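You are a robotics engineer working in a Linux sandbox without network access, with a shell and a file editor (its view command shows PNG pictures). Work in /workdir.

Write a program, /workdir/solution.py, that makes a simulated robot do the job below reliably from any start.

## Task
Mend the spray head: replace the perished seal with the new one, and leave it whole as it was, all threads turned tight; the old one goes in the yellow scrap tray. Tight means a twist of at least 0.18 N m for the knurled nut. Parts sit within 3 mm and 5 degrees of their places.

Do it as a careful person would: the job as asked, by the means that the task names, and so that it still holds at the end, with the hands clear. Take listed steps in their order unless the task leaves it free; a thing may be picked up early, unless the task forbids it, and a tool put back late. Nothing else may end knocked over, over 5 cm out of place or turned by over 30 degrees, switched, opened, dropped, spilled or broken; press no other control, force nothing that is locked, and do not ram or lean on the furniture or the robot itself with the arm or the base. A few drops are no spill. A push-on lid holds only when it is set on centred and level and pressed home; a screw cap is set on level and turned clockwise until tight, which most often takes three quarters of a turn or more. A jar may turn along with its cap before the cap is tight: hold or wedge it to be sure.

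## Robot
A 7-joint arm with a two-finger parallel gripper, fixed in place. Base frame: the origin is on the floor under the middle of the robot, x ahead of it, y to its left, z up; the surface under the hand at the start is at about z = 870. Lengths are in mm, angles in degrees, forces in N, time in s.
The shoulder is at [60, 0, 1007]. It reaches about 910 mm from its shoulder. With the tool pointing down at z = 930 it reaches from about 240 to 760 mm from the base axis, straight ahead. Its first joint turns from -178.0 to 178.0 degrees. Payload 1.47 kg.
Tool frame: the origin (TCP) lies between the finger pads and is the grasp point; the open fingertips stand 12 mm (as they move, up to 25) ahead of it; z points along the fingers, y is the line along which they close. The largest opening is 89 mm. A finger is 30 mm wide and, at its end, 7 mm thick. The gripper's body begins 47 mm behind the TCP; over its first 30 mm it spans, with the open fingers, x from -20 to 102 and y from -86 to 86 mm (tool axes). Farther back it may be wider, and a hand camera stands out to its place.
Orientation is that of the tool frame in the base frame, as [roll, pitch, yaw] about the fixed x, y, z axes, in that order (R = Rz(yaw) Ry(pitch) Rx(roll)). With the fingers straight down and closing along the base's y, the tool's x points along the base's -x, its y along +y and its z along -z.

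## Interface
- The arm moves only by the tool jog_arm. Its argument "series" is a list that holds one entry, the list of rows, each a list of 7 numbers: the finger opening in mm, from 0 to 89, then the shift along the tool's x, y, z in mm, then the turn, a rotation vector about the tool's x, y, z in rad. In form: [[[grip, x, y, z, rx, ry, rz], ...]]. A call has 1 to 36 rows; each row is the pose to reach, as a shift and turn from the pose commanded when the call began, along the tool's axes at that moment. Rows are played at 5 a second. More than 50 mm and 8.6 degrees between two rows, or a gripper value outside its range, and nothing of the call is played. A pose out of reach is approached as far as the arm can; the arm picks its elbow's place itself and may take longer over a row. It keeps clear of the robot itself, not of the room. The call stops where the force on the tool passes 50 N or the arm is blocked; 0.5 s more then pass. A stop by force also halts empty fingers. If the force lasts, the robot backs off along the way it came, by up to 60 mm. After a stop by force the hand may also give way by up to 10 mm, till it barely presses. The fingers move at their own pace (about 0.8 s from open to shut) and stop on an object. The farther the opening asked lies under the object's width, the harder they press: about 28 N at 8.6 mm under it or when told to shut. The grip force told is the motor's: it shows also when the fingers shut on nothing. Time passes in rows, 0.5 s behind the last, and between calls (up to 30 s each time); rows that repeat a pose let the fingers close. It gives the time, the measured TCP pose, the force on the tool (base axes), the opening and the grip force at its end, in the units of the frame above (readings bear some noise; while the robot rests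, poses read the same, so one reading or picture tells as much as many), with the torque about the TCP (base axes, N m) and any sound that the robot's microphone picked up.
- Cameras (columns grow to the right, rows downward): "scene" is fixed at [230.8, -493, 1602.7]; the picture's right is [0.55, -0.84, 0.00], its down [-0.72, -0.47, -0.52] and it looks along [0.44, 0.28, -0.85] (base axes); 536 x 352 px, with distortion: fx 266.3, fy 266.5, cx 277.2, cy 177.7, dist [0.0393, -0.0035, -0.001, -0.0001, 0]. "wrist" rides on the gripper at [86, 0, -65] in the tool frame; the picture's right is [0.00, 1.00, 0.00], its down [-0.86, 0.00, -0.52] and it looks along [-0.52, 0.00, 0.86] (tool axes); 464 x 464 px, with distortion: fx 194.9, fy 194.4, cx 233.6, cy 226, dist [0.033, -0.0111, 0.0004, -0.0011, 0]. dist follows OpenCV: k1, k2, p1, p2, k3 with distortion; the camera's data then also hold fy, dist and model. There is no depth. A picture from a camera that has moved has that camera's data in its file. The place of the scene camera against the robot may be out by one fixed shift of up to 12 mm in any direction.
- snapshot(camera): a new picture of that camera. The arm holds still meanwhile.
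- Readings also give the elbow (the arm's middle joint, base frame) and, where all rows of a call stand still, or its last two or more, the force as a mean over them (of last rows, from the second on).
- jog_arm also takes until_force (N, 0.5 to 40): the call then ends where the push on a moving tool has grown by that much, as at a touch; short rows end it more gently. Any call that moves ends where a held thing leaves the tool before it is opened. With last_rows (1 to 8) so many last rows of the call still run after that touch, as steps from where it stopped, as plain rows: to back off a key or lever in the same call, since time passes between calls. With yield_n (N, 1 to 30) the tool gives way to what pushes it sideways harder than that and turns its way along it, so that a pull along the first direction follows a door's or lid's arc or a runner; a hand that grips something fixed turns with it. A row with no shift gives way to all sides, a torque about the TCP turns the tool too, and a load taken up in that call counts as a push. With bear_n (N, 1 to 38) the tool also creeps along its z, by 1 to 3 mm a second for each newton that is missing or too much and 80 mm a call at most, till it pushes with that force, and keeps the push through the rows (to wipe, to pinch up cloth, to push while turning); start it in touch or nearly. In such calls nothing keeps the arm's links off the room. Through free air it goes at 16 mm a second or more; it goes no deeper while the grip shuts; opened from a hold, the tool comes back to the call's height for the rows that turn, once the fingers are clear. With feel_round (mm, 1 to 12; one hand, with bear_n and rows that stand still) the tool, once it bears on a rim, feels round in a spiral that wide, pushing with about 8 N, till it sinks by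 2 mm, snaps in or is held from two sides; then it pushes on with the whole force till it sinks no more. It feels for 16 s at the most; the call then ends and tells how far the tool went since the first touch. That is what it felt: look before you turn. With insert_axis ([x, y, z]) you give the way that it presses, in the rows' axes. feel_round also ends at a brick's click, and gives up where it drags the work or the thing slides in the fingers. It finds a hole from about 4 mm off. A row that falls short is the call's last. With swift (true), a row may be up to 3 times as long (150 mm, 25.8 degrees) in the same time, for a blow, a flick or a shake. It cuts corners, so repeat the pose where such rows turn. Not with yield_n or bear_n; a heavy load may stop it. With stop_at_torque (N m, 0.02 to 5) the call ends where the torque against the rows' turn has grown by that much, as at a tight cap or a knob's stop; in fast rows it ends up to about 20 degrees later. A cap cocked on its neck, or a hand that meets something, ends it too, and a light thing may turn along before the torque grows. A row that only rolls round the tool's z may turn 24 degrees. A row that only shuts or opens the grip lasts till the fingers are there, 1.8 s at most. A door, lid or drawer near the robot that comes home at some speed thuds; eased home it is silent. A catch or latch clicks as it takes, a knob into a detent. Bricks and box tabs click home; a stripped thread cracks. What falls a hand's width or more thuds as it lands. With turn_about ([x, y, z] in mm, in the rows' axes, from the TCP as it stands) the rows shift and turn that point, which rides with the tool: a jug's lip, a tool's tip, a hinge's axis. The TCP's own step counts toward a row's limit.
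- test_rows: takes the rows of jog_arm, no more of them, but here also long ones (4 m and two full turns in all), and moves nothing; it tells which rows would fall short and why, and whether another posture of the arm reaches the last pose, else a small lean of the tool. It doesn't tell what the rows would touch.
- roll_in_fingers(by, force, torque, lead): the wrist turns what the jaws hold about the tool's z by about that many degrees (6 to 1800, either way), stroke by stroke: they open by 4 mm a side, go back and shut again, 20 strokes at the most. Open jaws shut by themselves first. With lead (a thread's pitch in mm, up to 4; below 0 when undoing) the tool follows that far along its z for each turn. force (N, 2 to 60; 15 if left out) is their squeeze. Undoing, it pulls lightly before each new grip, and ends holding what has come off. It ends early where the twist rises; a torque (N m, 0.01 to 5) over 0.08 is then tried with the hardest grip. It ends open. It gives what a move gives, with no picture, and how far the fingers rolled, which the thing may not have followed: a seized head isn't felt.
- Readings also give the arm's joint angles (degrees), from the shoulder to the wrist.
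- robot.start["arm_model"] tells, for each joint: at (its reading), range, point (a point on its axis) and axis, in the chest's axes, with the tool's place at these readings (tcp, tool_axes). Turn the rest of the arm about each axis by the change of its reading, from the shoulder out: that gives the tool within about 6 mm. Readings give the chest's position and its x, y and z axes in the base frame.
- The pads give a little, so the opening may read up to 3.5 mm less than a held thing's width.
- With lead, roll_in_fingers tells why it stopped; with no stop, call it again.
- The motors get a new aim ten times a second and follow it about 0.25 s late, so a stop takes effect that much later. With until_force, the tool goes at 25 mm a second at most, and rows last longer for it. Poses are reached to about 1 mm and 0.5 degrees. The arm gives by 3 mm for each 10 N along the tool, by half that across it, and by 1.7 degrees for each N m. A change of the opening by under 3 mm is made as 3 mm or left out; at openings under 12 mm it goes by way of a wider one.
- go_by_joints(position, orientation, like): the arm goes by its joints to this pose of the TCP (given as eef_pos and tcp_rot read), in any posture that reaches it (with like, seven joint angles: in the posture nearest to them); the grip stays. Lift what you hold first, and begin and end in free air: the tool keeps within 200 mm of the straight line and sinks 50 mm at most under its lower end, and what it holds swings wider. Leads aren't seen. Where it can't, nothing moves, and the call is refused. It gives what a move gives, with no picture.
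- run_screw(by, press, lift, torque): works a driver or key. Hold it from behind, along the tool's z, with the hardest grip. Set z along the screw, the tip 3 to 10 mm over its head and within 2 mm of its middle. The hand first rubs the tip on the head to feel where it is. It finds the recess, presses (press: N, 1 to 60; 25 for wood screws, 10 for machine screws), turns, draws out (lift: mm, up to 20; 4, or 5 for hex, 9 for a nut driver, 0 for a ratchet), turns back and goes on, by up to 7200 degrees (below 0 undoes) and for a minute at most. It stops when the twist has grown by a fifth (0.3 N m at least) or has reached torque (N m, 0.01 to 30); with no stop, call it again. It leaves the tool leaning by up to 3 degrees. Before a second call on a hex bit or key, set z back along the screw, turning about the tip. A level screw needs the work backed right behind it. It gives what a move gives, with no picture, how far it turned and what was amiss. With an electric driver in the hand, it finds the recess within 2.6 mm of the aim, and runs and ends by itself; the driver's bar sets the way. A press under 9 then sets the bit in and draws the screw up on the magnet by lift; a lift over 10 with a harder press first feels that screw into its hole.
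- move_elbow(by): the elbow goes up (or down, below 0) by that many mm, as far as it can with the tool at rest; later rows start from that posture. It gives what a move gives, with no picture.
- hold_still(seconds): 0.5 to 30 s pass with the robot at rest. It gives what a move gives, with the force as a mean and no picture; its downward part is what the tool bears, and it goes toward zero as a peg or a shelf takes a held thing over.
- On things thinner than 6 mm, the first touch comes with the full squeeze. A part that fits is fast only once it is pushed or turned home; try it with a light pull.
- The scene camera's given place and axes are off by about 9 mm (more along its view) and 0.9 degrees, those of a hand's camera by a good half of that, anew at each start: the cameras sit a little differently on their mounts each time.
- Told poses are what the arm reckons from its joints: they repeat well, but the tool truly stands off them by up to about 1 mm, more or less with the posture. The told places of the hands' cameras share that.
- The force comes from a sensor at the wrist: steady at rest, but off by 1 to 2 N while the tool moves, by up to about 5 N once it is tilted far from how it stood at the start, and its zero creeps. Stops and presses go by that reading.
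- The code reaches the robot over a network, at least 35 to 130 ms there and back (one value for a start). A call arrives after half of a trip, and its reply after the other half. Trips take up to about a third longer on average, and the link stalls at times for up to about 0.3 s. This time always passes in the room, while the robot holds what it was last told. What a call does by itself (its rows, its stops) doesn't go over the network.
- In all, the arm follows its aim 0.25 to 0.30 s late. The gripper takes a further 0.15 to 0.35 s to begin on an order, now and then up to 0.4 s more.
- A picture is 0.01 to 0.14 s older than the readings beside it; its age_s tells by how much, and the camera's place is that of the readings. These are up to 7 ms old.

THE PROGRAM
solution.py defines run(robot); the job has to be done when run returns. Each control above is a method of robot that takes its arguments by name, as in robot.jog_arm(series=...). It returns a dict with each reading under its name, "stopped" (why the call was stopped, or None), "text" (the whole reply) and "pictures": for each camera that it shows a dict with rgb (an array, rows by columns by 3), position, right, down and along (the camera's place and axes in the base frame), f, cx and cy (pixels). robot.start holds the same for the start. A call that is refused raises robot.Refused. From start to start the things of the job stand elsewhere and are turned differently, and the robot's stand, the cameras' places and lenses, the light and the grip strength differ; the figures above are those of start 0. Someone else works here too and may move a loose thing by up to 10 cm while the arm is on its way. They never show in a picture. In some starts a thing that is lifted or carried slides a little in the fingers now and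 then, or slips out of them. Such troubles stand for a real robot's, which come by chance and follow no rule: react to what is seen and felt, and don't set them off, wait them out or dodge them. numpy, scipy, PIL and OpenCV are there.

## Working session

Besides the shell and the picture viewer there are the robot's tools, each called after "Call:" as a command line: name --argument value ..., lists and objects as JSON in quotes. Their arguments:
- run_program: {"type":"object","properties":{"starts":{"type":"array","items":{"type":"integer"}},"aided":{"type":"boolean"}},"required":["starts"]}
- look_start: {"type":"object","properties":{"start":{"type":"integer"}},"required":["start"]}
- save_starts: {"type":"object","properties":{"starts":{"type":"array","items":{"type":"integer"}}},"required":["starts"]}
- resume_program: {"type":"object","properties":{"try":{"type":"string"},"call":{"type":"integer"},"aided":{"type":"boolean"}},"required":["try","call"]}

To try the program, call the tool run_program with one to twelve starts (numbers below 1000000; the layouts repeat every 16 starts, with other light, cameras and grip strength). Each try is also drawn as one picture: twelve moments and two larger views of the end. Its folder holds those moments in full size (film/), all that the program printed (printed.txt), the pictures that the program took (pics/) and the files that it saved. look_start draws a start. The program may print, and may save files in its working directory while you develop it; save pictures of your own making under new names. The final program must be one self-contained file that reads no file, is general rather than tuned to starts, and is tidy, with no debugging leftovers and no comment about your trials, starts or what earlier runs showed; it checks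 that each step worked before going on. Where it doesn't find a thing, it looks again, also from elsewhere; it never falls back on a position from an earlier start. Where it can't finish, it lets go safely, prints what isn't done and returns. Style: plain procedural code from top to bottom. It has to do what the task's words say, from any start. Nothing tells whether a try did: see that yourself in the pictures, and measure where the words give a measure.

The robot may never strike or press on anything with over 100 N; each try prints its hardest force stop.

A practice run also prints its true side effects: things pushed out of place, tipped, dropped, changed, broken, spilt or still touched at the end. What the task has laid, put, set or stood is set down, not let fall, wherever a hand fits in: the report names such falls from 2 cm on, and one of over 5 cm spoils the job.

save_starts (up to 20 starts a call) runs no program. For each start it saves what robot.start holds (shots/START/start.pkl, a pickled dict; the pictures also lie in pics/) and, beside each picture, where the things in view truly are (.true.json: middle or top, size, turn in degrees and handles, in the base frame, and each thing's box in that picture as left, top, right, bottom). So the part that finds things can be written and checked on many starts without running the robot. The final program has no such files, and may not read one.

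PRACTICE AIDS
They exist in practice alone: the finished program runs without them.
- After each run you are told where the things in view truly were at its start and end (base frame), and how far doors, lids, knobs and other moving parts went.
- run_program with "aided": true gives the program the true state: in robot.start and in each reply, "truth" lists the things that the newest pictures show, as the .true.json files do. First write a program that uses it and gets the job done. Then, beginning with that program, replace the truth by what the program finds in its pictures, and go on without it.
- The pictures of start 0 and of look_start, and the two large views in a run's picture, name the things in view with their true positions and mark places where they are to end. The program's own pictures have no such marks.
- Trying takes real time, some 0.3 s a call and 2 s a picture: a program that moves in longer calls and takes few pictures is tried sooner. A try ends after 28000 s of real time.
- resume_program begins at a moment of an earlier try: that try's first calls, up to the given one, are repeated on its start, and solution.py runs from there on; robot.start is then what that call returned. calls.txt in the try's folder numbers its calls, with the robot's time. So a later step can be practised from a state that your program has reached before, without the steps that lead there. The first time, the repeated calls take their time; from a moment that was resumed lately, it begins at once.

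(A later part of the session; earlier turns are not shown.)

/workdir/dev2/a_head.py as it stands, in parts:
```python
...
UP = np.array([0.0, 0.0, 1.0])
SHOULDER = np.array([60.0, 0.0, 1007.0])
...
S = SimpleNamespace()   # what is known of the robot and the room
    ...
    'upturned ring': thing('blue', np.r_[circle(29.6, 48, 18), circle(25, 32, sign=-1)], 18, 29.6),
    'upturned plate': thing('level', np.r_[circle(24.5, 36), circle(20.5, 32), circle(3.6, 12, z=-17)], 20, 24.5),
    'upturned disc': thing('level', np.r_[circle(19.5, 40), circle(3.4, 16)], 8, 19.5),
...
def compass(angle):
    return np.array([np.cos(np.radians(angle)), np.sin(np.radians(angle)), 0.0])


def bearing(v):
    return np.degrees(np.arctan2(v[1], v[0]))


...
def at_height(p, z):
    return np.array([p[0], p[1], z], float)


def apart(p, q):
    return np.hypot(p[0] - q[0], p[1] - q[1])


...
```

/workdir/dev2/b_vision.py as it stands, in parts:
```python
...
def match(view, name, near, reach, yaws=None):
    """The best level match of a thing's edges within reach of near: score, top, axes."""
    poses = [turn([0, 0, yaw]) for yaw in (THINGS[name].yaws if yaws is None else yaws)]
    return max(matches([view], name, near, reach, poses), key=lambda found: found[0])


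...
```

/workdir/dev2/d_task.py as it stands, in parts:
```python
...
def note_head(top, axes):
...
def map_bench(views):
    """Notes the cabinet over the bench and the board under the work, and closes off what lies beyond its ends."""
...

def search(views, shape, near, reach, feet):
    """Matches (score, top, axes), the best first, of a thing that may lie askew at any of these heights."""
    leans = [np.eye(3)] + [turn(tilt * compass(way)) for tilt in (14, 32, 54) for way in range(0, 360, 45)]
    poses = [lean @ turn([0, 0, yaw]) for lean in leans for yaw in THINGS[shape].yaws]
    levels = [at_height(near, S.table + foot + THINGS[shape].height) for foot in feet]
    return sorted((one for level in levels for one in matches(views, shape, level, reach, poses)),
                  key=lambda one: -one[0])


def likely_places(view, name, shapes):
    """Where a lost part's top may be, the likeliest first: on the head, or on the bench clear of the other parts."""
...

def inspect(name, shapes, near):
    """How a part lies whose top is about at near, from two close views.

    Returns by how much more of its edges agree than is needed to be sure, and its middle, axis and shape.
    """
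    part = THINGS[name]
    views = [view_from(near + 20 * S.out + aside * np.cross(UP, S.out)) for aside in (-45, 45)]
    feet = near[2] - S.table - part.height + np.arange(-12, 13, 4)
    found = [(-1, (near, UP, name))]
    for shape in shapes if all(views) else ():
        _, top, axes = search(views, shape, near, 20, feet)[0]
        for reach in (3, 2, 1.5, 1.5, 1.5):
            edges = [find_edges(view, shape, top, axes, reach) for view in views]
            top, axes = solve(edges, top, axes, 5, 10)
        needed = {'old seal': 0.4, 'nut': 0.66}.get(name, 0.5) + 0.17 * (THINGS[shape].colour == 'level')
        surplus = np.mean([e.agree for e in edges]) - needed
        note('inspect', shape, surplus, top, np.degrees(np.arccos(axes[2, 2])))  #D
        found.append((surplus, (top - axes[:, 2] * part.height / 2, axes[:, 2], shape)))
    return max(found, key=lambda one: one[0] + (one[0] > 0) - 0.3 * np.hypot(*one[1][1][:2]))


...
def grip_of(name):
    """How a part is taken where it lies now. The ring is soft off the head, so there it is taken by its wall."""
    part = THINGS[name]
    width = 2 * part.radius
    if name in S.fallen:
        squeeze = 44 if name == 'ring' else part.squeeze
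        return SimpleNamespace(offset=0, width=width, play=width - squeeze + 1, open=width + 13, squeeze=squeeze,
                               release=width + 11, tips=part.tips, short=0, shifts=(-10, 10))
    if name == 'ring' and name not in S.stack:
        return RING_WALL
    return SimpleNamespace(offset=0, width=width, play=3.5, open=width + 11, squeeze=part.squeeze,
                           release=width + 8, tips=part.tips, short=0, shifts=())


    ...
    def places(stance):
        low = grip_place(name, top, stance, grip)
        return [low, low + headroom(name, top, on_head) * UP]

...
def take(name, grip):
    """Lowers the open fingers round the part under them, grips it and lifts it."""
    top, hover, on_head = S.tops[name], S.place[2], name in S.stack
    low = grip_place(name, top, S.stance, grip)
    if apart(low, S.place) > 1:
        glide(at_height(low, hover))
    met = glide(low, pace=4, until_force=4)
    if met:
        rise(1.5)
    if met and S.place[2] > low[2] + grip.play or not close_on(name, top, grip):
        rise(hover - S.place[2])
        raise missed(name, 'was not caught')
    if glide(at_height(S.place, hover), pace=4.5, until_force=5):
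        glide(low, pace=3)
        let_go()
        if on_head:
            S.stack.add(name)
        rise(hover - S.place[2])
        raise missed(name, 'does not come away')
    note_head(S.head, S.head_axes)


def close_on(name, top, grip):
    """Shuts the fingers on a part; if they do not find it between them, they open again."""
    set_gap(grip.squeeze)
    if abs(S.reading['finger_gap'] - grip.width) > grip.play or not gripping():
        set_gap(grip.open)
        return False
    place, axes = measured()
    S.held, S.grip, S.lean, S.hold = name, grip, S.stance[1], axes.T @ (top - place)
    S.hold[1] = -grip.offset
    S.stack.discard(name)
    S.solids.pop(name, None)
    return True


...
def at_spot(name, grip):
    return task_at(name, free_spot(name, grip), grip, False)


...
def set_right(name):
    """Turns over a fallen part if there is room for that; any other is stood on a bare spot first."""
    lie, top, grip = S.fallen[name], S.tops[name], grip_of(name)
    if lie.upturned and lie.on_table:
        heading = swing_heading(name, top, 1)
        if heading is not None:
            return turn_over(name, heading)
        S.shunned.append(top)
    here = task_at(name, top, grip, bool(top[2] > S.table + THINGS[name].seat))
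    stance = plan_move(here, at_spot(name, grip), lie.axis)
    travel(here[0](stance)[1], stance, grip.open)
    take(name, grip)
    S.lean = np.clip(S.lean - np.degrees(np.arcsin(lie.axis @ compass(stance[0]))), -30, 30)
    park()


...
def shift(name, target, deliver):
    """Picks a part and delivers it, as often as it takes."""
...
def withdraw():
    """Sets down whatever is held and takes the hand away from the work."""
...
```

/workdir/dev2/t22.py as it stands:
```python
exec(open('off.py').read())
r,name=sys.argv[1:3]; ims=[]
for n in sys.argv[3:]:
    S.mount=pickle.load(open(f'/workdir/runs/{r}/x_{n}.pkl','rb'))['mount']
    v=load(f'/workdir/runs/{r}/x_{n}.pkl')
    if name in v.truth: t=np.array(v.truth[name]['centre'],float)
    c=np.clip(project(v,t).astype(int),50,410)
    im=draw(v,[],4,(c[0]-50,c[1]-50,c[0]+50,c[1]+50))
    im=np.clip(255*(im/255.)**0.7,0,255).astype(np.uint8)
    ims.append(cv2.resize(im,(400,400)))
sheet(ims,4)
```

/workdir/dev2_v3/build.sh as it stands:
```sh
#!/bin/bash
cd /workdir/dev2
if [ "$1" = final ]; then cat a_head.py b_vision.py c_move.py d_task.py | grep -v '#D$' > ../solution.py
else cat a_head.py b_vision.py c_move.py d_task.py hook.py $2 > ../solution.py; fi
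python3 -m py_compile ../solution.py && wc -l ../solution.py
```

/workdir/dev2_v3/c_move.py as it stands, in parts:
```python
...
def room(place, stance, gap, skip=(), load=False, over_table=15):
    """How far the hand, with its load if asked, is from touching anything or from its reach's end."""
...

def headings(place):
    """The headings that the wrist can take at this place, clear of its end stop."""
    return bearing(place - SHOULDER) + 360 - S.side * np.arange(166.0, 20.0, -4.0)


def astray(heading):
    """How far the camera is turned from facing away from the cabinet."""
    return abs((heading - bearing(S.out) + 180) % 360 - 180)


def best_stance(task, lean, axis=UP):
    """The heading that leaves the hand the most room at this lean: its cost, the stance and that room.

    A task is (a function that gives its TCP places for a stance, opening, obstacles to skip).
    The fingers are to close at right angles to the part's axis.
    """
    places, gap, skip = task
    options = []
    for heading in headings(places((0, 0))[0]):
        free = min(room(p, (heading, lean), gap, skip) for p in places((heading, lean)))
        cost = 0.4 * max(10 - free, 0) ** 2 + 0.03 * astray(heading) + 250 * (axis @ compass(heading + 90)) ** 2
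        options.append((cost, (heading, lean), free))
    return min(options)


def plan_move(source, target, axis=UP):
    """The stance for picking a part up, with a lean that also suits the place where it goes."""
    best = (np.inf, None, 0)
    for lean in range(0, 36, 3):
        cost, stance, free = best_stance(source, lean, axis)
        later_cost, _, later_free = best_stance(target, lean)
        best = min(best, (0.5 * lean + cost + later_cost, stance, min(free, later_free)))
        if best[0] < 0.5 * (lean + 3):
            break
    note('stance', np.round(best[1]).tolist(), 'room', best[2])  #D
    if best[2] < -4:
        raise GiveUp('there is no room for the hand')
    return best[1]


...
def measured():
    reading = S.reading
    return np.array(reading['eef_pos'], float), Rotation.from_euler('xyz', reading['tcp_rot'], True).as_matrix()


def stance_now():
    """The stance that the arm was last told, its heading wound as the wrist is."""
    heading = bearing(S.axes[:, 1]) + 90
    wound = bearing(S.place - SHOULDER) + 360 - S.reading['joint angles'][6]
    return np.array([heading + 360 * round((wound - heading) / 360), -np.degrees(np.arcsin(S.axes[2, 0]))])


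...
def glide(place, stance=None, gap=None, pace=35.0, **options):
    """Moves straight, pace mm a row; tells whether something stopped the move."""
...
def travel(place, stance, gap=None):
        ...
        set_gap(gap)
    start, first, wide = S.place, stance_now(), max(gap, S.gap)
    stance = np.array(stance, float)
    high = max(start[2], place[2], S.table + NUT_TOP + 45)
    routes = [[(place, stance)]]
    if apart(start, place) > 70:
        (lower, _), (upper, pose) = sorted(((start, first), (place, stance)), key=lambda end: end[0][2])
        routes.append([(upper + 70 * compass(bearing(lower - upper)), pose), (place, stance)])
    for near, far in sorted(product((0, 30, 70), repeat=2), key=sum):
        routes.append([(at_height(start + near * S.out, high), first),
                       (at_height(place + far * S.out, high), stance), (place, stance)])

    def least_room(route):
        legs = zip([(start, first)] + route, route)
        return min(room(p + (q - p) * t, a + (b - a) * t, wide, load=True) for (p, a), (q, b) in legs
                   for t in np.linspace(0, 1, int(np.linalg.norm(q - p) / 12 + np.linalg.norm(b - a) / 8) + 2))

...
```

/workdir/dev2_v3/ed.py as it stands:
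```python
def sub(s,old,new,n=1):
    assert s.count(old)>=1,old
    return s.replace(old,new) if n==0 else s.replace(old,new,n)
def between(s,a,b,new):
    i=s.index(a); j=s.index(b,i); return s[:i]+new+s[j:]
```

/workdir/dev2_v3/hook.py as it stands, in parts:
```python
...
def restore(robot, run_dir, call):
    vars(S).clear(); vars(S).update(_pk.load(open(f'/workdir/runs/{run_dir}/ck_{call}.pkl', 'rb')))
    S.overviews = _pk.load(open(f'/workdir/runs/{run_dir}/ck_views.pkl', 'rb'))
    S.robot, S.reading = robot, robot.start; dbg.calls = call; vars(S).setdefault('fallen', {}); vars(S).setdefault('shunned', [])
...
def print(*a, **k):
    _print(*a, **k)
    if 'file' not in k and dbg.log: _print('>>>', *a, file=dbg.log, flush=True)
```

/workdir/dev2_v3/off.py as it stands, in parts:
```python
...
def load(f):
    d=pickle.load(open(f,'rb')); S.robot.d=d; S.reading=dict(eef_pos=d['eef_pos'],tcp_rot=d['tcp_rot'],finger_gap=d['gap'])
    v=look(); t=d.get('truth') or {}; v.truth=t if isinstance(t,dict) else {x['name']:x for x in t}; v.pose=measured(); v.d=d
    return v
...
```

```bash
cd /workdir/runs/; grep -c 'does not come away' 0[23]*/log.txt | grep -v ':0'; ls -d 0[23]*_start* | wc -l; cat > /workdir/dev2/t23.py <<'E'
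import re,glob,numpy as np
np.set_printoptions(precision=1,suppress=True)
for f in sorted(glob.glob('/workdir/runs/03*/log.txt')):
    L=open(f).read().split('\n')
    try: k=[i for i,l in enumerate(L) if l.startswith('===== old seal')][0]
    except IndexError: continue
    J=[l for l in L[k:k+30] if l.startswith('  #')]
    for a,b,c in zip(J,J[1:],J[2:]):
        if ' g31 u5' in c:
            F=lambda l: np.array(eval(re.search(r'F (\[[^\]]*\])',l).group(1)))
            print(f.split('/')[3],F(b)-F(a),re.search(r' g ([\d.]+ [\d.]+)',b).group(1),'STOP' if 'stopped' in c else '', [l for l in L[k:k+4] if l.startswith('stance')]); break
E
python3 /workdir/dev2/t23.py
```

```text
030_start308/log.txt:1
032_start104/log.txt:9
71
030_start300 [ 0.3 -0.1 -0.2] 34.1 7.5  ['stance [494.0, 30.0] room 9.72']
030_start301 [0.  0.4 0. ] 33.7 7.4  ['stance [496.0, 0.0] room 9.93']
030_start302 [0. 0. 0.] 34.0 8.5  ['stance [492.0, 0.0] room 16.09']
030_start303 [-0.3  0.   0. ] 34.0 8.6  ['stance [495.0, 0.0] room 10.46']
030_start304 [-0.4  0.4  0.8] 33.8 8.4  ['stance [492.0, 9.0] room 9.93']
030_start305 [-0.1  0.  -0.1] 33.5 7.0  ['stance [494.0, 0.0] room 10.63']
030_start306 [0.  0.1 0. ] 33.3 5.0  ['stance [528.0, 0.0] room 10.72']
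030_start307 [ 0.   0.4 -0.1] 33.9 7.0  ['stance [155.0, 0.0] room 10.29']
030_start308 [ 0.1 -0.2 -0.3] 32.8 5.0  ['stance [496.0, 0.0] room 10.82']
030_start311 [ 0.1  0.1 -0.1] 33.7 6.9  ['stance [496.0, 0.0] room 9.93']
031_start209 [-0.1  0.2  0. ] 33.6 7.0  ['stance [494.0, 0.0] room 9.48']
031_start210 [0.2 0.1 0.2] 32.9 4.1  ['stance [196.0, 0.0] room 10.58']
031_start211 [0. 0. 0.] 34.1 6.4  ['stance [487.0, 0.0] room 9.87']
031_start213 [-1.  -1.5  0.1] 33.7 7.0  ['stance [144.0, 0.0] room 10.1']
031_start217 [-0.1 -0.1 -0.1] 33.6 8.1  ['stance [493.0, 0.0] room 12.54']
031_start220 [-0.1  0.   0.1] 34.0 6.4  ['stance [494.0, 30.0] room 10.73']
031_start222 [ 0.1 -0.2 -0.2] 33.9 7.7  ['stance [493.0, 0.0] room 16.12']
032_start104 [0.4 0.8 0.4] 32.8 5.1 STOP ['stance [497.0, 0.0] room 10.47']
032_start106 [ 0.1 -0.1  0. ] 33.2 7.7  ['stance [497.0, 0.0] room 9.81']
032_start107 [0.3 0.8 0. ] 33.2 6.9  ['stance [533.0, 0.0] room 10.59']
032_start109 [ 0.1 -0.3 -0.1] 33.7 6.1  ['stance [496.0, 0.0] room 9.91']
032_start111 [0.6 0.6 0.3] 34.0 6.7  ['stance [495.0, 0.0] room 10.45']
032_start211 [0.3 0.  0. ] 34.1 6.4  ['stance [487.0, 0.0] room 9.83']
032_start215 [0.2 0.2 0. ] 33.7 5.5  ['stance [496.0, 0.0] room 10.01']
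032_start220 [-0.6  0.4  0. ] 34.0 6.9  ['stance [494.0, 30.0] room 10.01']
```

```bash
cd /workdir/dev2; python3 t22.py 032_start105 'spray plate' 16 17 18 19 20 21 22 23; grep -h 'TRUE' ../runs/02[1-9]*/log.txt ../runs/03*/log.txt | python3 -c "
import sys,re,collections
C=collections.defaultdict(list)
for l in sys.stdin:
    m=re.match(r'\s*TRUE (.*) \((.*)\)',l); v=eval(m.group(2))
    if 8<v[4]<172 and v[2]<960: C[m.group(1)].append((v[4],int(v[2])))
for k,v in C.items(): print(k,sorted(v))
"
```

```text
perished seal [(25, 909)]
spray plate [(11, 884), (11, 884), (14, 885), (23, 889), (29, 891), (111, 904), (166, 885), (167, 885), (168, 884), (168, 884), (168, 885)]
guard ring [(11, 884), (15, 887), (18, 888), (35, 902), (40, 904), (56, 956), (57, 957), (58, 956), (137, 897), (148, 901), (148, 901), (155, 891), (168, 885)]
knurled nut [(44, 881), (44, 881), (44, 881), (44, 889), (45, 889), (45, 889)]
new seal [(43, 892)]
swirl disc [(13, 878), (20, 880), (123, 888), (160, 880)]
```

View /workdir/view/a.png

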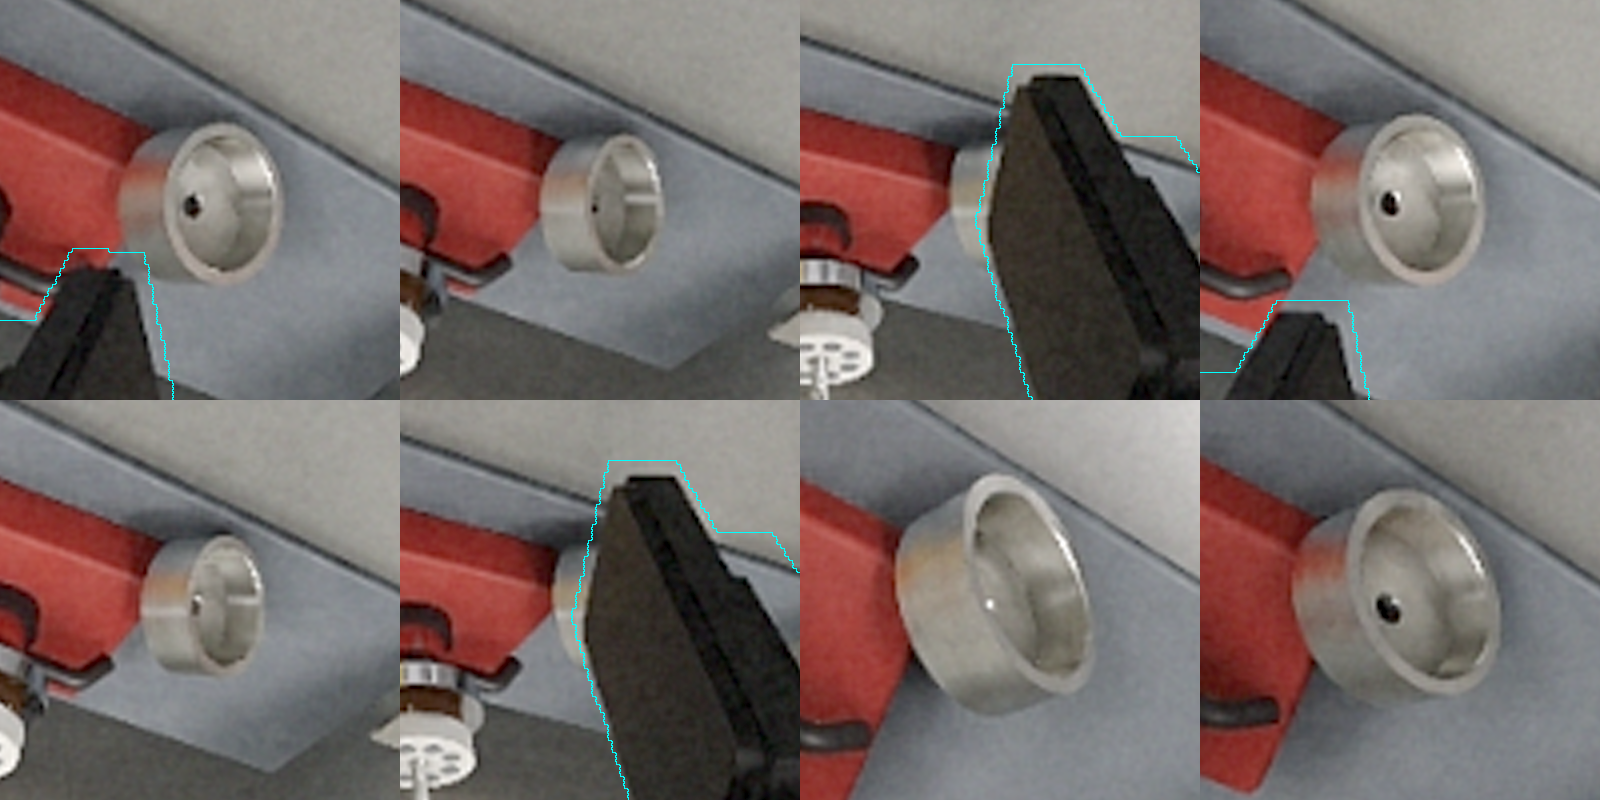

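```bash
cd /workdir/dev2; cat > t24.py <<'E'
exec(open('off.py').read())
src=open('d_task.py').read()
def note(*a): print(*a)
for tl in ((14,32,54),(14,32,52,72)):
    exec(src[src.index('def search('):src.index('def inspect(')].replace('(14, 32, 54)',str(tl)))
    for n in (16,19,22):
        f=f'/workdir/runs/032_start105/x_{n}.pkl'; S.mount=pickle.load(open(f,'rb'))['mount']; v=load(f)
        S.head=np.array([617,-90,870.]); S.tops={'ring':np.array([461,-41,888.]),'nut':np.array([518,16,887.])}; S.place,S.axes=v.pose
        t0=time.time(); likely_places(v,'plate',['plate','upturned plate']); print(time.time()-t0)
E
python3 t24.py
```

```text
likely [(0.21, array([624., -83., 960.])), (0.19, array([591.,   7., 922.])), (0.19, array([620., 142., 922.])), (0.44, array([465., -21., 908.])), (0.33, array([608.,  -4., 922.]))]
14.59714651107788
likely [(0.21, array([615., -96., 960.])), (0.21, array([611.,  -2., 908.])), (0.19, array([575.,  -2., 908.])), (0.4, array([467., -30., 898.])), (0.31, array([634., -11., 890.]))]
14.333426237106323
likely [(0.26, array([608., -77., 960.])), (0.23, array([596., -25., 922.])), (0.21, array([617., -66., 922.])), (0.33, array([617., -11., 922.])), (0.26, array([655., -75., 890.]))]
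12.747878074645996
likely [(0.21, array([624., -83., 960.])), (0.19, array([591.,   7., 922.])), (0.19, array([620., 142., 922.])), (0.44, array([465., -21., 908.])), (0.34, array([463., 127., 922.]))]
21.306350708007812
likely [(0.21, array([615., -96., 960.])), (0.21, array([611.,  -2., 908.])), (0.19, array([575.,  -2., 908.])), (0.4, array([467., -30., 898.])), (0.35, array([490., 150., 922.]))]
18.455493688583374
likely [(0.26, array([608., -77., 960.])), (0.23, array([596., -25., 922.])), (0.21, array([617., -66., 922.])), (0.33, array([617., -11., 922.])), (0.32, array([ 537., -103.,  898.]))]
16.257136583328247
```

```bash
cd /workdir/dev2; cat t14.py; tail -12 ../runs/032_start211/log.txt | ./lg 150; ls ../runs/032_start211/ck* ../runs/032_start109/ck*
```

```text
import pickle,glob,re,time
for f in ('a_head','b_vision','c_move','d_task'): exec(open(f'/workdir/dev2/{f}.py').read())
def note(*a): pass
dbg=SimpleNamespace()
np.set_printoptions(suppress=True,precision=0)
for d in sorted(glob.glob('/workdir/runs/02[12]_*')):
    m=re.search(r'===== old seal scrap after call (\d+)',open(d+'/log.txt').read())
    if not m: continue
    out=''; t0=time.time()
    for name in ('nut','ring','plate','disc'):
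        vars(S).clear(); vars(S).update(pickle.load(open(f'{d}/ck_{m.group(1)}.pkl','rb'))); S.overviews=pickle.load(open(d+'/ck_views.pkl','rb'))
        S.shunned=[]; S.fallen={name:SimpleNamespace(axis=UP,upturned=True,on_table=True)}
        note_head(S.head,S.head_axes); out0=S.out; map_bench([])
        S.solids.pop(name)
        try:
            top=free_spot(name,grip_of(name)); out+=f' {name}:{swing_heading(name,top,2)}@{apart(top,SHOULDER):.0f}'
        except GiveUp: out+=f' {name}:NONE'
    print(d[-12:],out,'%.0fs'%(time.time()-t0),flush=True)
travel 1 needed 9.3 has 38.12
  #155 323.4 2 g70  [487.6, -377.2, 1031.1] F [-0.1, -0.3, -0.6] T 0.0 g 69.5 0.1  
#156 pic 26
travel 1 needed 9.3 has 38.01
  #157 324.8 3 g70  [425.0, -440.4, 1031.3] F [0.0, 0.0, -0.7] T 0.01 g 69.5 0.0  
#158 pic 27
inspect old seal 0.41 [ 467.7  -415.78  886.69] 1.34
stance [364.0, 0.0] room -7.94
>>> Not done: there is no room for the hand.
  #159 327.6 1 g70 u8 [424.6, -440.7, 1031.5] F [0.2, 0.0, -0.6] T 0.0 g 69.5 0.1  
  #160 329.0 4 g70  [346.8, -362.5, 1058.6] F [0.1, -0.1, -1.2] T -0.01 g 69.5 0.0  
>>> t 329.0 real 685 cpu 72
../runs/032_start109/ck_0.pkl
../runs/032_start109/ck_114.pkl
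../runs/032_start109/ck_12.pkl
../runs/032_start109/ck_126.pkl
../runs/032_start109/ck_139.pkl
../runs/032_start109/ck_155.pkl
../runs/032_start109/ck_28.pkl
../runs/032_start109/ck_75.pkl
../runs/032_start109/ck_87.pkl
../runs/032_start109/ck_views.pkl
../runs/032_start211/ck_0.pkl
../runs/032_start211/ck_10.pkl
../runs/032_start211/ck_100.pkl
../runs/032_start211/ck_114.pkl
../runs/032_start211/ck_145.pkl
../runs/032_start211/ck_26.pkl
../runs/032_start211/ck_75.pkl
../runs/032_start211/ck_87.pkl
../runs/032_start211/ck_views.pkl
```

```bash
cd /workdir/runs; for f in 0[123]*/log.txt; do awk -v f=$f '/^===== new seal/ {on=1} /^===== disc fit/ {on=0} on && /g31 u5/ { match($0,/ g [0-9.]+ [0-9.]+/); s=s substr($0,RSTART+2,RLENGTH-2) ";" } on && /fitted off/ {s=s " fit " $NF} END {if (s) print f, s}' $f; done | awk '{ if (NF>5 || $2<33) print }' | cut -c1-150
```

```text
031_start209/log.txt  33.9 8.4; 32.0 3.2; 32.0 2.8; 32.0 2.8; 32.0 3.0; 32.0 3.4; 31.7 2.6; 31.7 2.3; 31.7 2.7;
```

```bash
cd /workdir/dev2; cat > /tmp/e.py <<'E'
exec(open('ed.py').read())
s=open('c_move.py').read()
s=between(s,"def headings(","def astray",'''def headings(place, winding=1):
    """The headings that the wrist can take at this place, wound as it is or, with -1, the other way."""
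    return bearing(place - SHOULDER) + 360 - winding * S.side * np.arange(166.0, 20.0, -4.0)


''')
s=sub(s,"def best_stance(task, lean, axis=UP):","def best_stance(task, lean, axis=UP, windings=(1,)):")
s=between(s,"    for heading in headings(places((0, 0))[0]):","    return min(options)",'''    for winding in windings:
        for heading in headings(places((0, 0))[0], winding):
            free = min(room(p, (heading, lean), gap, skip) for p in places((heading, lean)))
            cost = 0.4 * max(10 - free, 0) ** 2 + 0.03 * astray(heading) + 250 * (axis @ compass(heading + 90)) ** 2
            options.append((cost + 10 * (winding < 0), (heading, lean), free))
''')
s=sub(s,"def plan_move(source, target, axis=UP):","def plan_move(source, target, axis=UP, windings=(1,)):")
s=sub(s,"best_stance(source, lean, axis)","best_stance(source, lean, axis, windings)")
s=sub(s,"product((0, 30, 70), repeat=2)","product((0, 30, 70, 120), repeat=2)")
open('c_move.py','w').write(s)
s=open('d_task.py').read()
s=sub(s,"plan_move(here, at_spot(name, grip), lie.axis)","plan_move(here, at_spot(name, grip), lie.axis, (1, -1))")
s=sub(s,'''    if glide(at_height(S.place, hover), pace=4.5, until_force=5):
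        glide(low, pace=3)
''','''    if not pull_up(hover):
        glide(low, pace=3, until_force=4)
''')
s=sub(s,'''def close_on(''','''def pull_up(height):
    """Lifts the held part to this height, with a few light pulls if it sticks; tells whether it came."""
    for _ in range(5):
        if not glide(at_height(S.place, height), pace=4.5, until_force=5):
            return True
        if S.reading['ft_force'][2] < -4:
            break
    return False


def close_on(''')
s=sub(s,"squeeze = 44 if name == 'ring' else part.squeeze","squeeze = {'ring': 44, 'old seal': 26, 'new seal': 26}.get(name, part.squeeze)")
open('d_task.py','w').write(s)
E
python3 /tmp/e.py
cat > x_r4.py <<'E'
# resume rig: CASES maps the tool position at the resumed call to (run, checkpoint, lost part, jobs)
CASES = {
 (595, -307): ('032_start109', 155, 'new seal', [('new seal', at_head, fit)]),
 (425, -440): ('032_start211', 145, 'old seal', [('old seal', at_tray, scrap)]),
 (474, 47): ('032_start104', 123, None, [('old seal', at_tray, scrap)]),
}
def _run(robot):
    p = robot.start['eef_pos']
    run_dir, ck, lost, jobs = CASES[min(CASES, key=lambda k: apart(k, p))]
    restore(robot, run_dir, ck)
    S.place, S.axes = measured(); S.stance = stance_now(); S.gap = round(S.reading['finger_gap'])
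    if lost:
        S.lost.add(lost); S.stack.discard(lost); S.tops[lost] = at_height(S.place, 880); S.solids.pop(lost, None)
    note_head(S.head, S.head_axes); map_bench([])
    try:
        for job in jobs: shift(*job)
    except (GiveUp, Retry) as e:
        print('Not done', e)
    withdraw()
E
./build.sh dev x_r4.py; sed -n '156,160p' ../runs/032_start211/calls.txt | cut -c1-100; sed -n '187,190p' ../runs/032_start109/calls.txt | cut -c1-100;  sed -n '122,125p' ../runs/032_start104/calls.txt | cut -c1-100
```

```text
1549 ../solution.py
156 323.5 s snapshot
157 324.8 s jog_arm
158 324.9 s snapshot
159 327.6 s jog_arm
160 329.0 s jog_arm
187 343.8 s jog_arm
188 344.6 s jog_arm
189 345.9 s jog_arm
190 347.5 s jog_arm
122 252.9 s jog_arm
123 253.0 s snapshot
124 254.6 s jog_arm
125 256.2 s jog_arm
```

Call:
resume_program --try "032_start109" --call 188 --aided true

```text
start 109: the program ran to its end; ended at 458 s after 71 calls; force stops 0; side effects: none; picture: runs/033_start109/film.png
truly, at the start (base frame, mm): spray head middle [638.0, -234.0, 926.0], turned -128.0 degrees; new seal middle [567.0, -338.0, 891.0], turned -135.0 degrees; spray plate middle [638.0, -234.0, 950.0], turned -128.0 degrees; guard ring middle [638.0, -234.0, 955.0], turned -128.0 degrees; knurled nut middle [638.0, -234.0, 968.0], turned -128.0 degrees; yellow scrap tray top [488.0, -368.0, 882.0], turned -135.0 degrees; scrap tray middle [488.0, -368.0, 887.0], turned -135.0 degrees; repair board middle [605.0, -251.0, 882.0], turned -135.0 degrees; steel parts dish middle [318.0, -389.0, 891.0], turned -135.0 degrees; peeler hose tail drawer middle [693.0, -467.0, 1200.0], slid to 0.0 (shut 0.0, open 135.0); urn control knob drawer middle [693.0,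 -467.0, 1115.0], slid to -0.0 (shut 0.0, open 135.0); sink hose tail drawer middle [693.0, -467.0, 1285.0], slid to 0.0 (shut 0.0, open 135.0); laundry control knob drawer middle [693.0, -467.0, 1030.0], slid to 0.0 (shut 0.0, open 135.0); plug fuse middle [795.0, -329.0, 1035.0], turned 130.0 degrees; peeler control knob drawer middle [820.0, -339.0, 1200.0], slid to 0.0 (shut 0.0, open 135.0); peeler table foot drawer middle [566.0, -594.0, 1200.0], slid to 0.0 (shut 0.0, open 135.0)
truly, at the end (base frame, mm): spray head middle [638.0, -234.0, 926.0], turned -128.0 degrees; new seal middle [638.0, -233.0, 944.0], turned -30.0 degrees; swirl disc middle [395.0, -248.0, 874.0], turned -127.0 degrees; spray plate middle [396.0, -159.0, 880.0], turned -126.0 degrees; guard ring middle [581.0, -68.0, 879.0], turned -122.0 degrees; knurled nut middle [523.0, -121.0, 878.0], turned 3.0 degrees; perished seal middle [488.0, -369.0, 886.0], turned 162.0 degrees; yellow scrap tray top [488.0, -368.0, 882.0], turned -135.0 degrees; repair board middle [605.0, -251.0, 882.0], turned -135.0 degrees; scrap tray middle [488.0, -368.0, 887.0], turned -135.0 degrees; laundry plug fuse drawer middle [820.0, -339.0, 1030.0], slid to -0.0 (shut 0.0, open 135.0); urn lid knob drawer middle [820.0, -339.0, 1115.0], slid to 0.0 (shut 0.0, open 135.0); laundry control knob drawer middle [693.0, -467.0, 1030.0], slid to 0.0 (shut 0.0, open 135.0); urn control knob drawer middle [693.0, -467.0, 1115.0], slid to -0.0 (shut 0.0, open 135.0); peeler control knob drawer middle [820.0, -339.0, 1200.0], slid to 0.0 (shut 0.0, open 135.0); peeler hose tail drawer middle [693.0, -467.0, 1200.0], slid to 0.0 (shut 0.0, open 135.0)
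truly, parts that move: peeler hose tail drawer slides from 0 (shut) to 135 (open) mm: 0 at the start, 0 to 0 on the way, 0 at the end; urn control knob drawer slides from 0 (shut) to 135 (open) mm: -0 at the start, -0 to -0 on the way, -0 at the end; sink hose tail drawer slides from 0 (shut) to 135 (open) mm: 0 at the start, 0 to 0 on the way, 0 at the end; laundry control knob drawer slides from 0 (shut) to 135 (open) mm: 0 at the start, 0 to 0 on the way, 0 at the end; peeler control knob drawer slides from 0 (shut) to 135 (open) mm: 0 at the start, 0 to 0 on the way, 0 at the end; peeler table foot drawer slides from 0 (shut) to 135 (open) mm: 0 at the start, 0 to 0 on the way, 0 at the end; laundry plug fuse drawer slides from 0 (shut) to 135 (open) mm: -0 at the start, -0 to -0 on the way, -0 at the end; urn lid knob drawer slides from 0 (shut) to 135 (open) mm: 0 at the start, 0 to 0 on the way, 0 at the end
the new seal was not caught; trying again
t 458.1 real 186 cpu 14
```

Call:
resume_program --try "032_start211" --call 158 --aided true

```text
start 211: the program ran to its end; ended at 395 s after 42 calls; force stops 0; side effects: none; picture: runs/034_start211/film.png
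truly, at the start (base frame, mm): spray head middle [510.0, -359.0, 926.0], turned -141.0 degrees; new seal middle [426.0, -479.0, 891.0], turned -135.0 degrees; spray plate middle [510.0, -359.0, 950.0], turned -141.0 degrees; guard ring middle [510.0, -359.0, 955.0], turned -141.0 degrees; knurled nut middle [510.0, -359.0, 968.0], turned -141.0 degrees; yellow scrap tray top [346.0, -509.0, 882.0], turned -135.0 degrees; spray head leaflet middle [749.0, -62.0, 1003.0], turned -126.0 degrees
truly, at the end (base frame, mm): spray head middle [510.0, -360.0, 926.0], turned -140.0 degrees; new seal middle [426.0, -480.0, 891.0], turned -135.0 degrees; swirl disc middle [263.0, -364.0, 874.0], turned -150.0 degrees; guard ring middle [334.0, -294.0, 879.0], turned -144.0 degrees; knurled nut middle [390.0, -236.0, 878.0], turned -55.0 degrees; perished seal middle [346.0, -510.0, 886.0], turned -40.0 degrees; yellow scrap tray top [346.0, -509.0, 882.0], turned -135.0 degrees; scrap tray middle [346.0, -509.0, 887.0], turned -135.0 degrees; steel parts dish middle [177.0, -530.0, 891.0], turned -135.0 degrees; repair board middle [463.0, -393.0, 882.0], turned -135.0 degrees; laundry control knob drawer middle [552.0, -608.0, 1030.0], slid to 0.0 (shut 0.0, open 135.0); urn control knob drawer middle [552.0, -608.0, 1115.0], slid to -0.0 (shut 0.0, open 135.0); laundry table foot drawer middle [424.0, -735.0, 1030.0], slid to 0.0 (shut 0.0, open 135.0); urn plug fuse drawer middle [424.0, -735.0, 1115.0], slid to 0.0 (shut 0.0, open 135.0); peeler hose tail drawer middle [552.0, -608.0, 1200.0], slid to 0.0 (shut 0.0, open 135.0); peeler table foot drawer middle [424.0, -735.0, 1200.0], slid to 0.0 (shut 0.0, open 135.0)
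truly, parts that move: laundry plug fuse drawer slides from 0 (shut) to 135 (open) mm: -0 at the start, -0 to -0 on the way, -0 at the end; urn lid knob drawer slides from 0 (shut) to 135 (open) mm: 0 at the start, 0 to 0 on the way, 0 at the end; laundry control knob drawer slides from 0 (shut) to 135 (open) mm: 0 at the start, 0 to 0 on the way, 0 at the end; urn control knob drawer slides from 0 (shut) to 135 (open) mm: -0 at the start, -0 to -0 on the way, -0 at the end; peeler control knob drawer slides from 0 (shut) to 135 (open) mm: 0 at the start, 0 to 0 on the way, 0 at the end; peeler hose tail drawer slides from 0 (shut) to 135 (open) mm: 0 at the start, 0 to 0 on the way, 0 at the end; laundry sealing ring drawer slides from 0 (shut) to 135 (open) mm: 0 at the start, 0 to 0 on the way, 0 at the end; urn sealing ring drawer slides from 0 (shut) to 135 (open) mm: 0 at the start, 0 to 0 on the way, 0 at the end
t 395.2 real 130 cpu 8
```

Call:
resume_program --try "032_start104" --call 123 --aided true

```text
start 104: the program ran to its end; ended at 282 s after 18 calls; force stops 0; side effects: none; picture: runs/035_start104/film.png
truly, at the start (base frame, mm): spray head middle [591.0, -125.0, 926.0], turned -150.0 degrees; new seal middle [496.0, -267.0, 891.0], turned -135.0 degrees; spray plate middle [591.0, -125.0, 950.0], turned -150.0 degrees; guard ring middle [591.0, -125.0, 955.0], turned -150.0 degrees; knurled nut middle [591.0, -125.0, 968.0], turned -150.0 degrees; yellow scrap tray top [415.0, -203.0, 882.0], turned 89.0 degrees; scrap tray middle [415.0, -203.0, 887.0], turned 89.0 degrees; repair board middle [534.0, -180.0, 882.0], turned -135.0 degrees
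truly, at the end (base frame, mm): spray head middle [590.0, -125.0, 926.0], turned -150.0 degrees; new seal middle [496.0, -268.0, 891.0], turned -135.0 degrees; swirl disc middle [473.0, 46.0, 874.0], turned -149.0 degrees; spray plate middle [527.0, -31.0, 880.0], turned -150.0 degrees; guard ring middle [430.0, -82.0, 879.0], turned -149.0 degrees; knurled nut middle [486.0, -25.0, 878.0], turned -31.0 degrees; perished seal middle [414.0, -206.0, 886.0], turned -178.0 degrees; yellow scrap tray top [415.0, -203.0, 882.0], turned 89.0 degrees; scrap tray middle [415.0, -203.0, 887.0], turned 89.0 degrees; steel parts dish middle [247.0, -318.0, 891.0], turned -135.0 degrees; repair board middle [534.0, -181.0, 882.0], turned -135.0 degrees; laundry control knob drawer middle [622.0, -396.0, 1030.0], slid to 0.0 (shut 0.0, open 135.0); urn control knob drawer middle [622.0, -396.0, 1115.0], slid to -0.0 (shut 0.0, open 135.0); peeler hose tail drawer middle [622.0, -396.0, 1200.0], slid to 0.0 (shut 0.0, open 135.0); laundry table foot drawer middle [495.0, -523.0, 1030.0], slid to 0.0 (shut 0.0, open 135.0); urn plug fuse drawer middle [495.0, -523.0, 1115.0], slid to 0.0 (shut 0.0, open 135.0)
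truly, parts that move: peeler hose tail drawer slides from 0 (shut) to 135 (open) mm: 0 at the start, 0 to 0 on the way, 0 at the end; urn control knob drawer slides from 0 (shut) to 135 (open) mm: -0 at the start, -0 to -0 on the way, -0 at the end; sink hose tail drawer slides from 0 (shut) to 135 (open) mm: 0 at the start, 0 to 0 on the way, 0 at the end; laundry control knob drawer slides from 0 (shut) to 135 (open) mm: 0 at the start, 0 to 0 on the way, 0 at the end; peeler table foot drawer slides from 0 (shut) to 135 (open) mm: 0 at the start, 0 to 0 on the way, 0 at the end; urn plug fuse drawer slides from 0 (shut) to 135 (open) mm: 0 at the start, 0 to 0 on the way, 0 at the end; sink table foot drawer slides from 0 (shut) to 135 (open) mm: 0 at the start, 0 to 0 on the way, 0 at the end; peeler control knob drawer slides from 0 (shut) to 135 (open) mm: 0 at the start, 0 to 0 on the way, 0 at the end
t 282.1 real 45 cpu 2
```

```bash
cd /workdir; ls; ls dev2; cat dev2/build.sh; wc -l dev2/*.py
```

```text
__pycache__
dev
dev2
dev2_v1
dev2_v2
dev2_v3
pics
runs
shots
solution.py
start0
view
a_head.py
b_vision.py
build.sh
c_move.py
cal0.pkl
cal11.pkl
cal12.pkl
cal14.pkl
cal2.pkl
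d_task.py
ed.py
fallen.py
hook.py
lg
off.py
slide.py
t1.py
t10.py
t11.py
t12.py
t13.py
t14.py
t15.py
t16.py
t17.py
t18.py
t19.py
t2.py
t20.py
t21.py
t22.py
t23.py
t24.py
t3.py
t4.py
t5.py
t6.py
t7.py
t8.py
t9.py
vis0.py
x_drop.py
x_inject.py
x_post.py
x_probe.py
x_r1.py
x_r2.py
x_r3.py
x_r4.py
x_reach.py
#!/bin/bash
cd /workdir/dev2
if [ "$1" = final ]; then cat a_head.py b_vision.py c_move.py d_task.py | grep -v '#D$' > ../solution.py
else cat a_head.py b_vision.py c_move.py d_task.py hook.py $2 > ../solution.py; fi
python3 -m py_compile ../solution.py && wc -l ../solution.py
   122 dev2/a_head.py
   240 dev2/b_vision.py
   222 dev2/c_move.py
   899 dev2/d_task.py
     5 dev2/ed.py
    29 dev2/fallen.py
    47 dev2/hook.py
    24 dev2/off.py
    15 dev2/slide.py
    30 dev2/t1.py
    12 dev2/t10.py
    11 dev2/t11.py
    19 dev2/t12.py
    22 dev2/t13.py
    18 dev2/t14.py
    12 dev2/t15.py
    21 dev2/t16.py
    16 dev2/t17.py
    14 dev2/t18.py
    23 dev2/t19.py
    35 dev2/t2.py
    27 dev2/t20.py
    28 dev2/t21.py
    11 dev2/t22.py
    11 dev2/t23.py
     9 dev2/t24.py
    35 dev2/t3.py
    17 dev2/t4.py
    14 dev2/t5.py
    15 dev2/t6.py
    27 dev2/t7.py
    26 dev2/t8.py
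    11 dev2/t9.py
    63 dev2/vis0.py
    59 dev2/x_drop.py
    18 dev2/x_inject.py
    27 dev2/x_post.py
    35 dev2/x_probe.py
    10 dev2/x_r1.py
    23 dev2/x_r2.py
    12 dev2/x_r3.py
    19 dev2/x_r4.py
    17 dev2/x_reach.py
  2350 total
```

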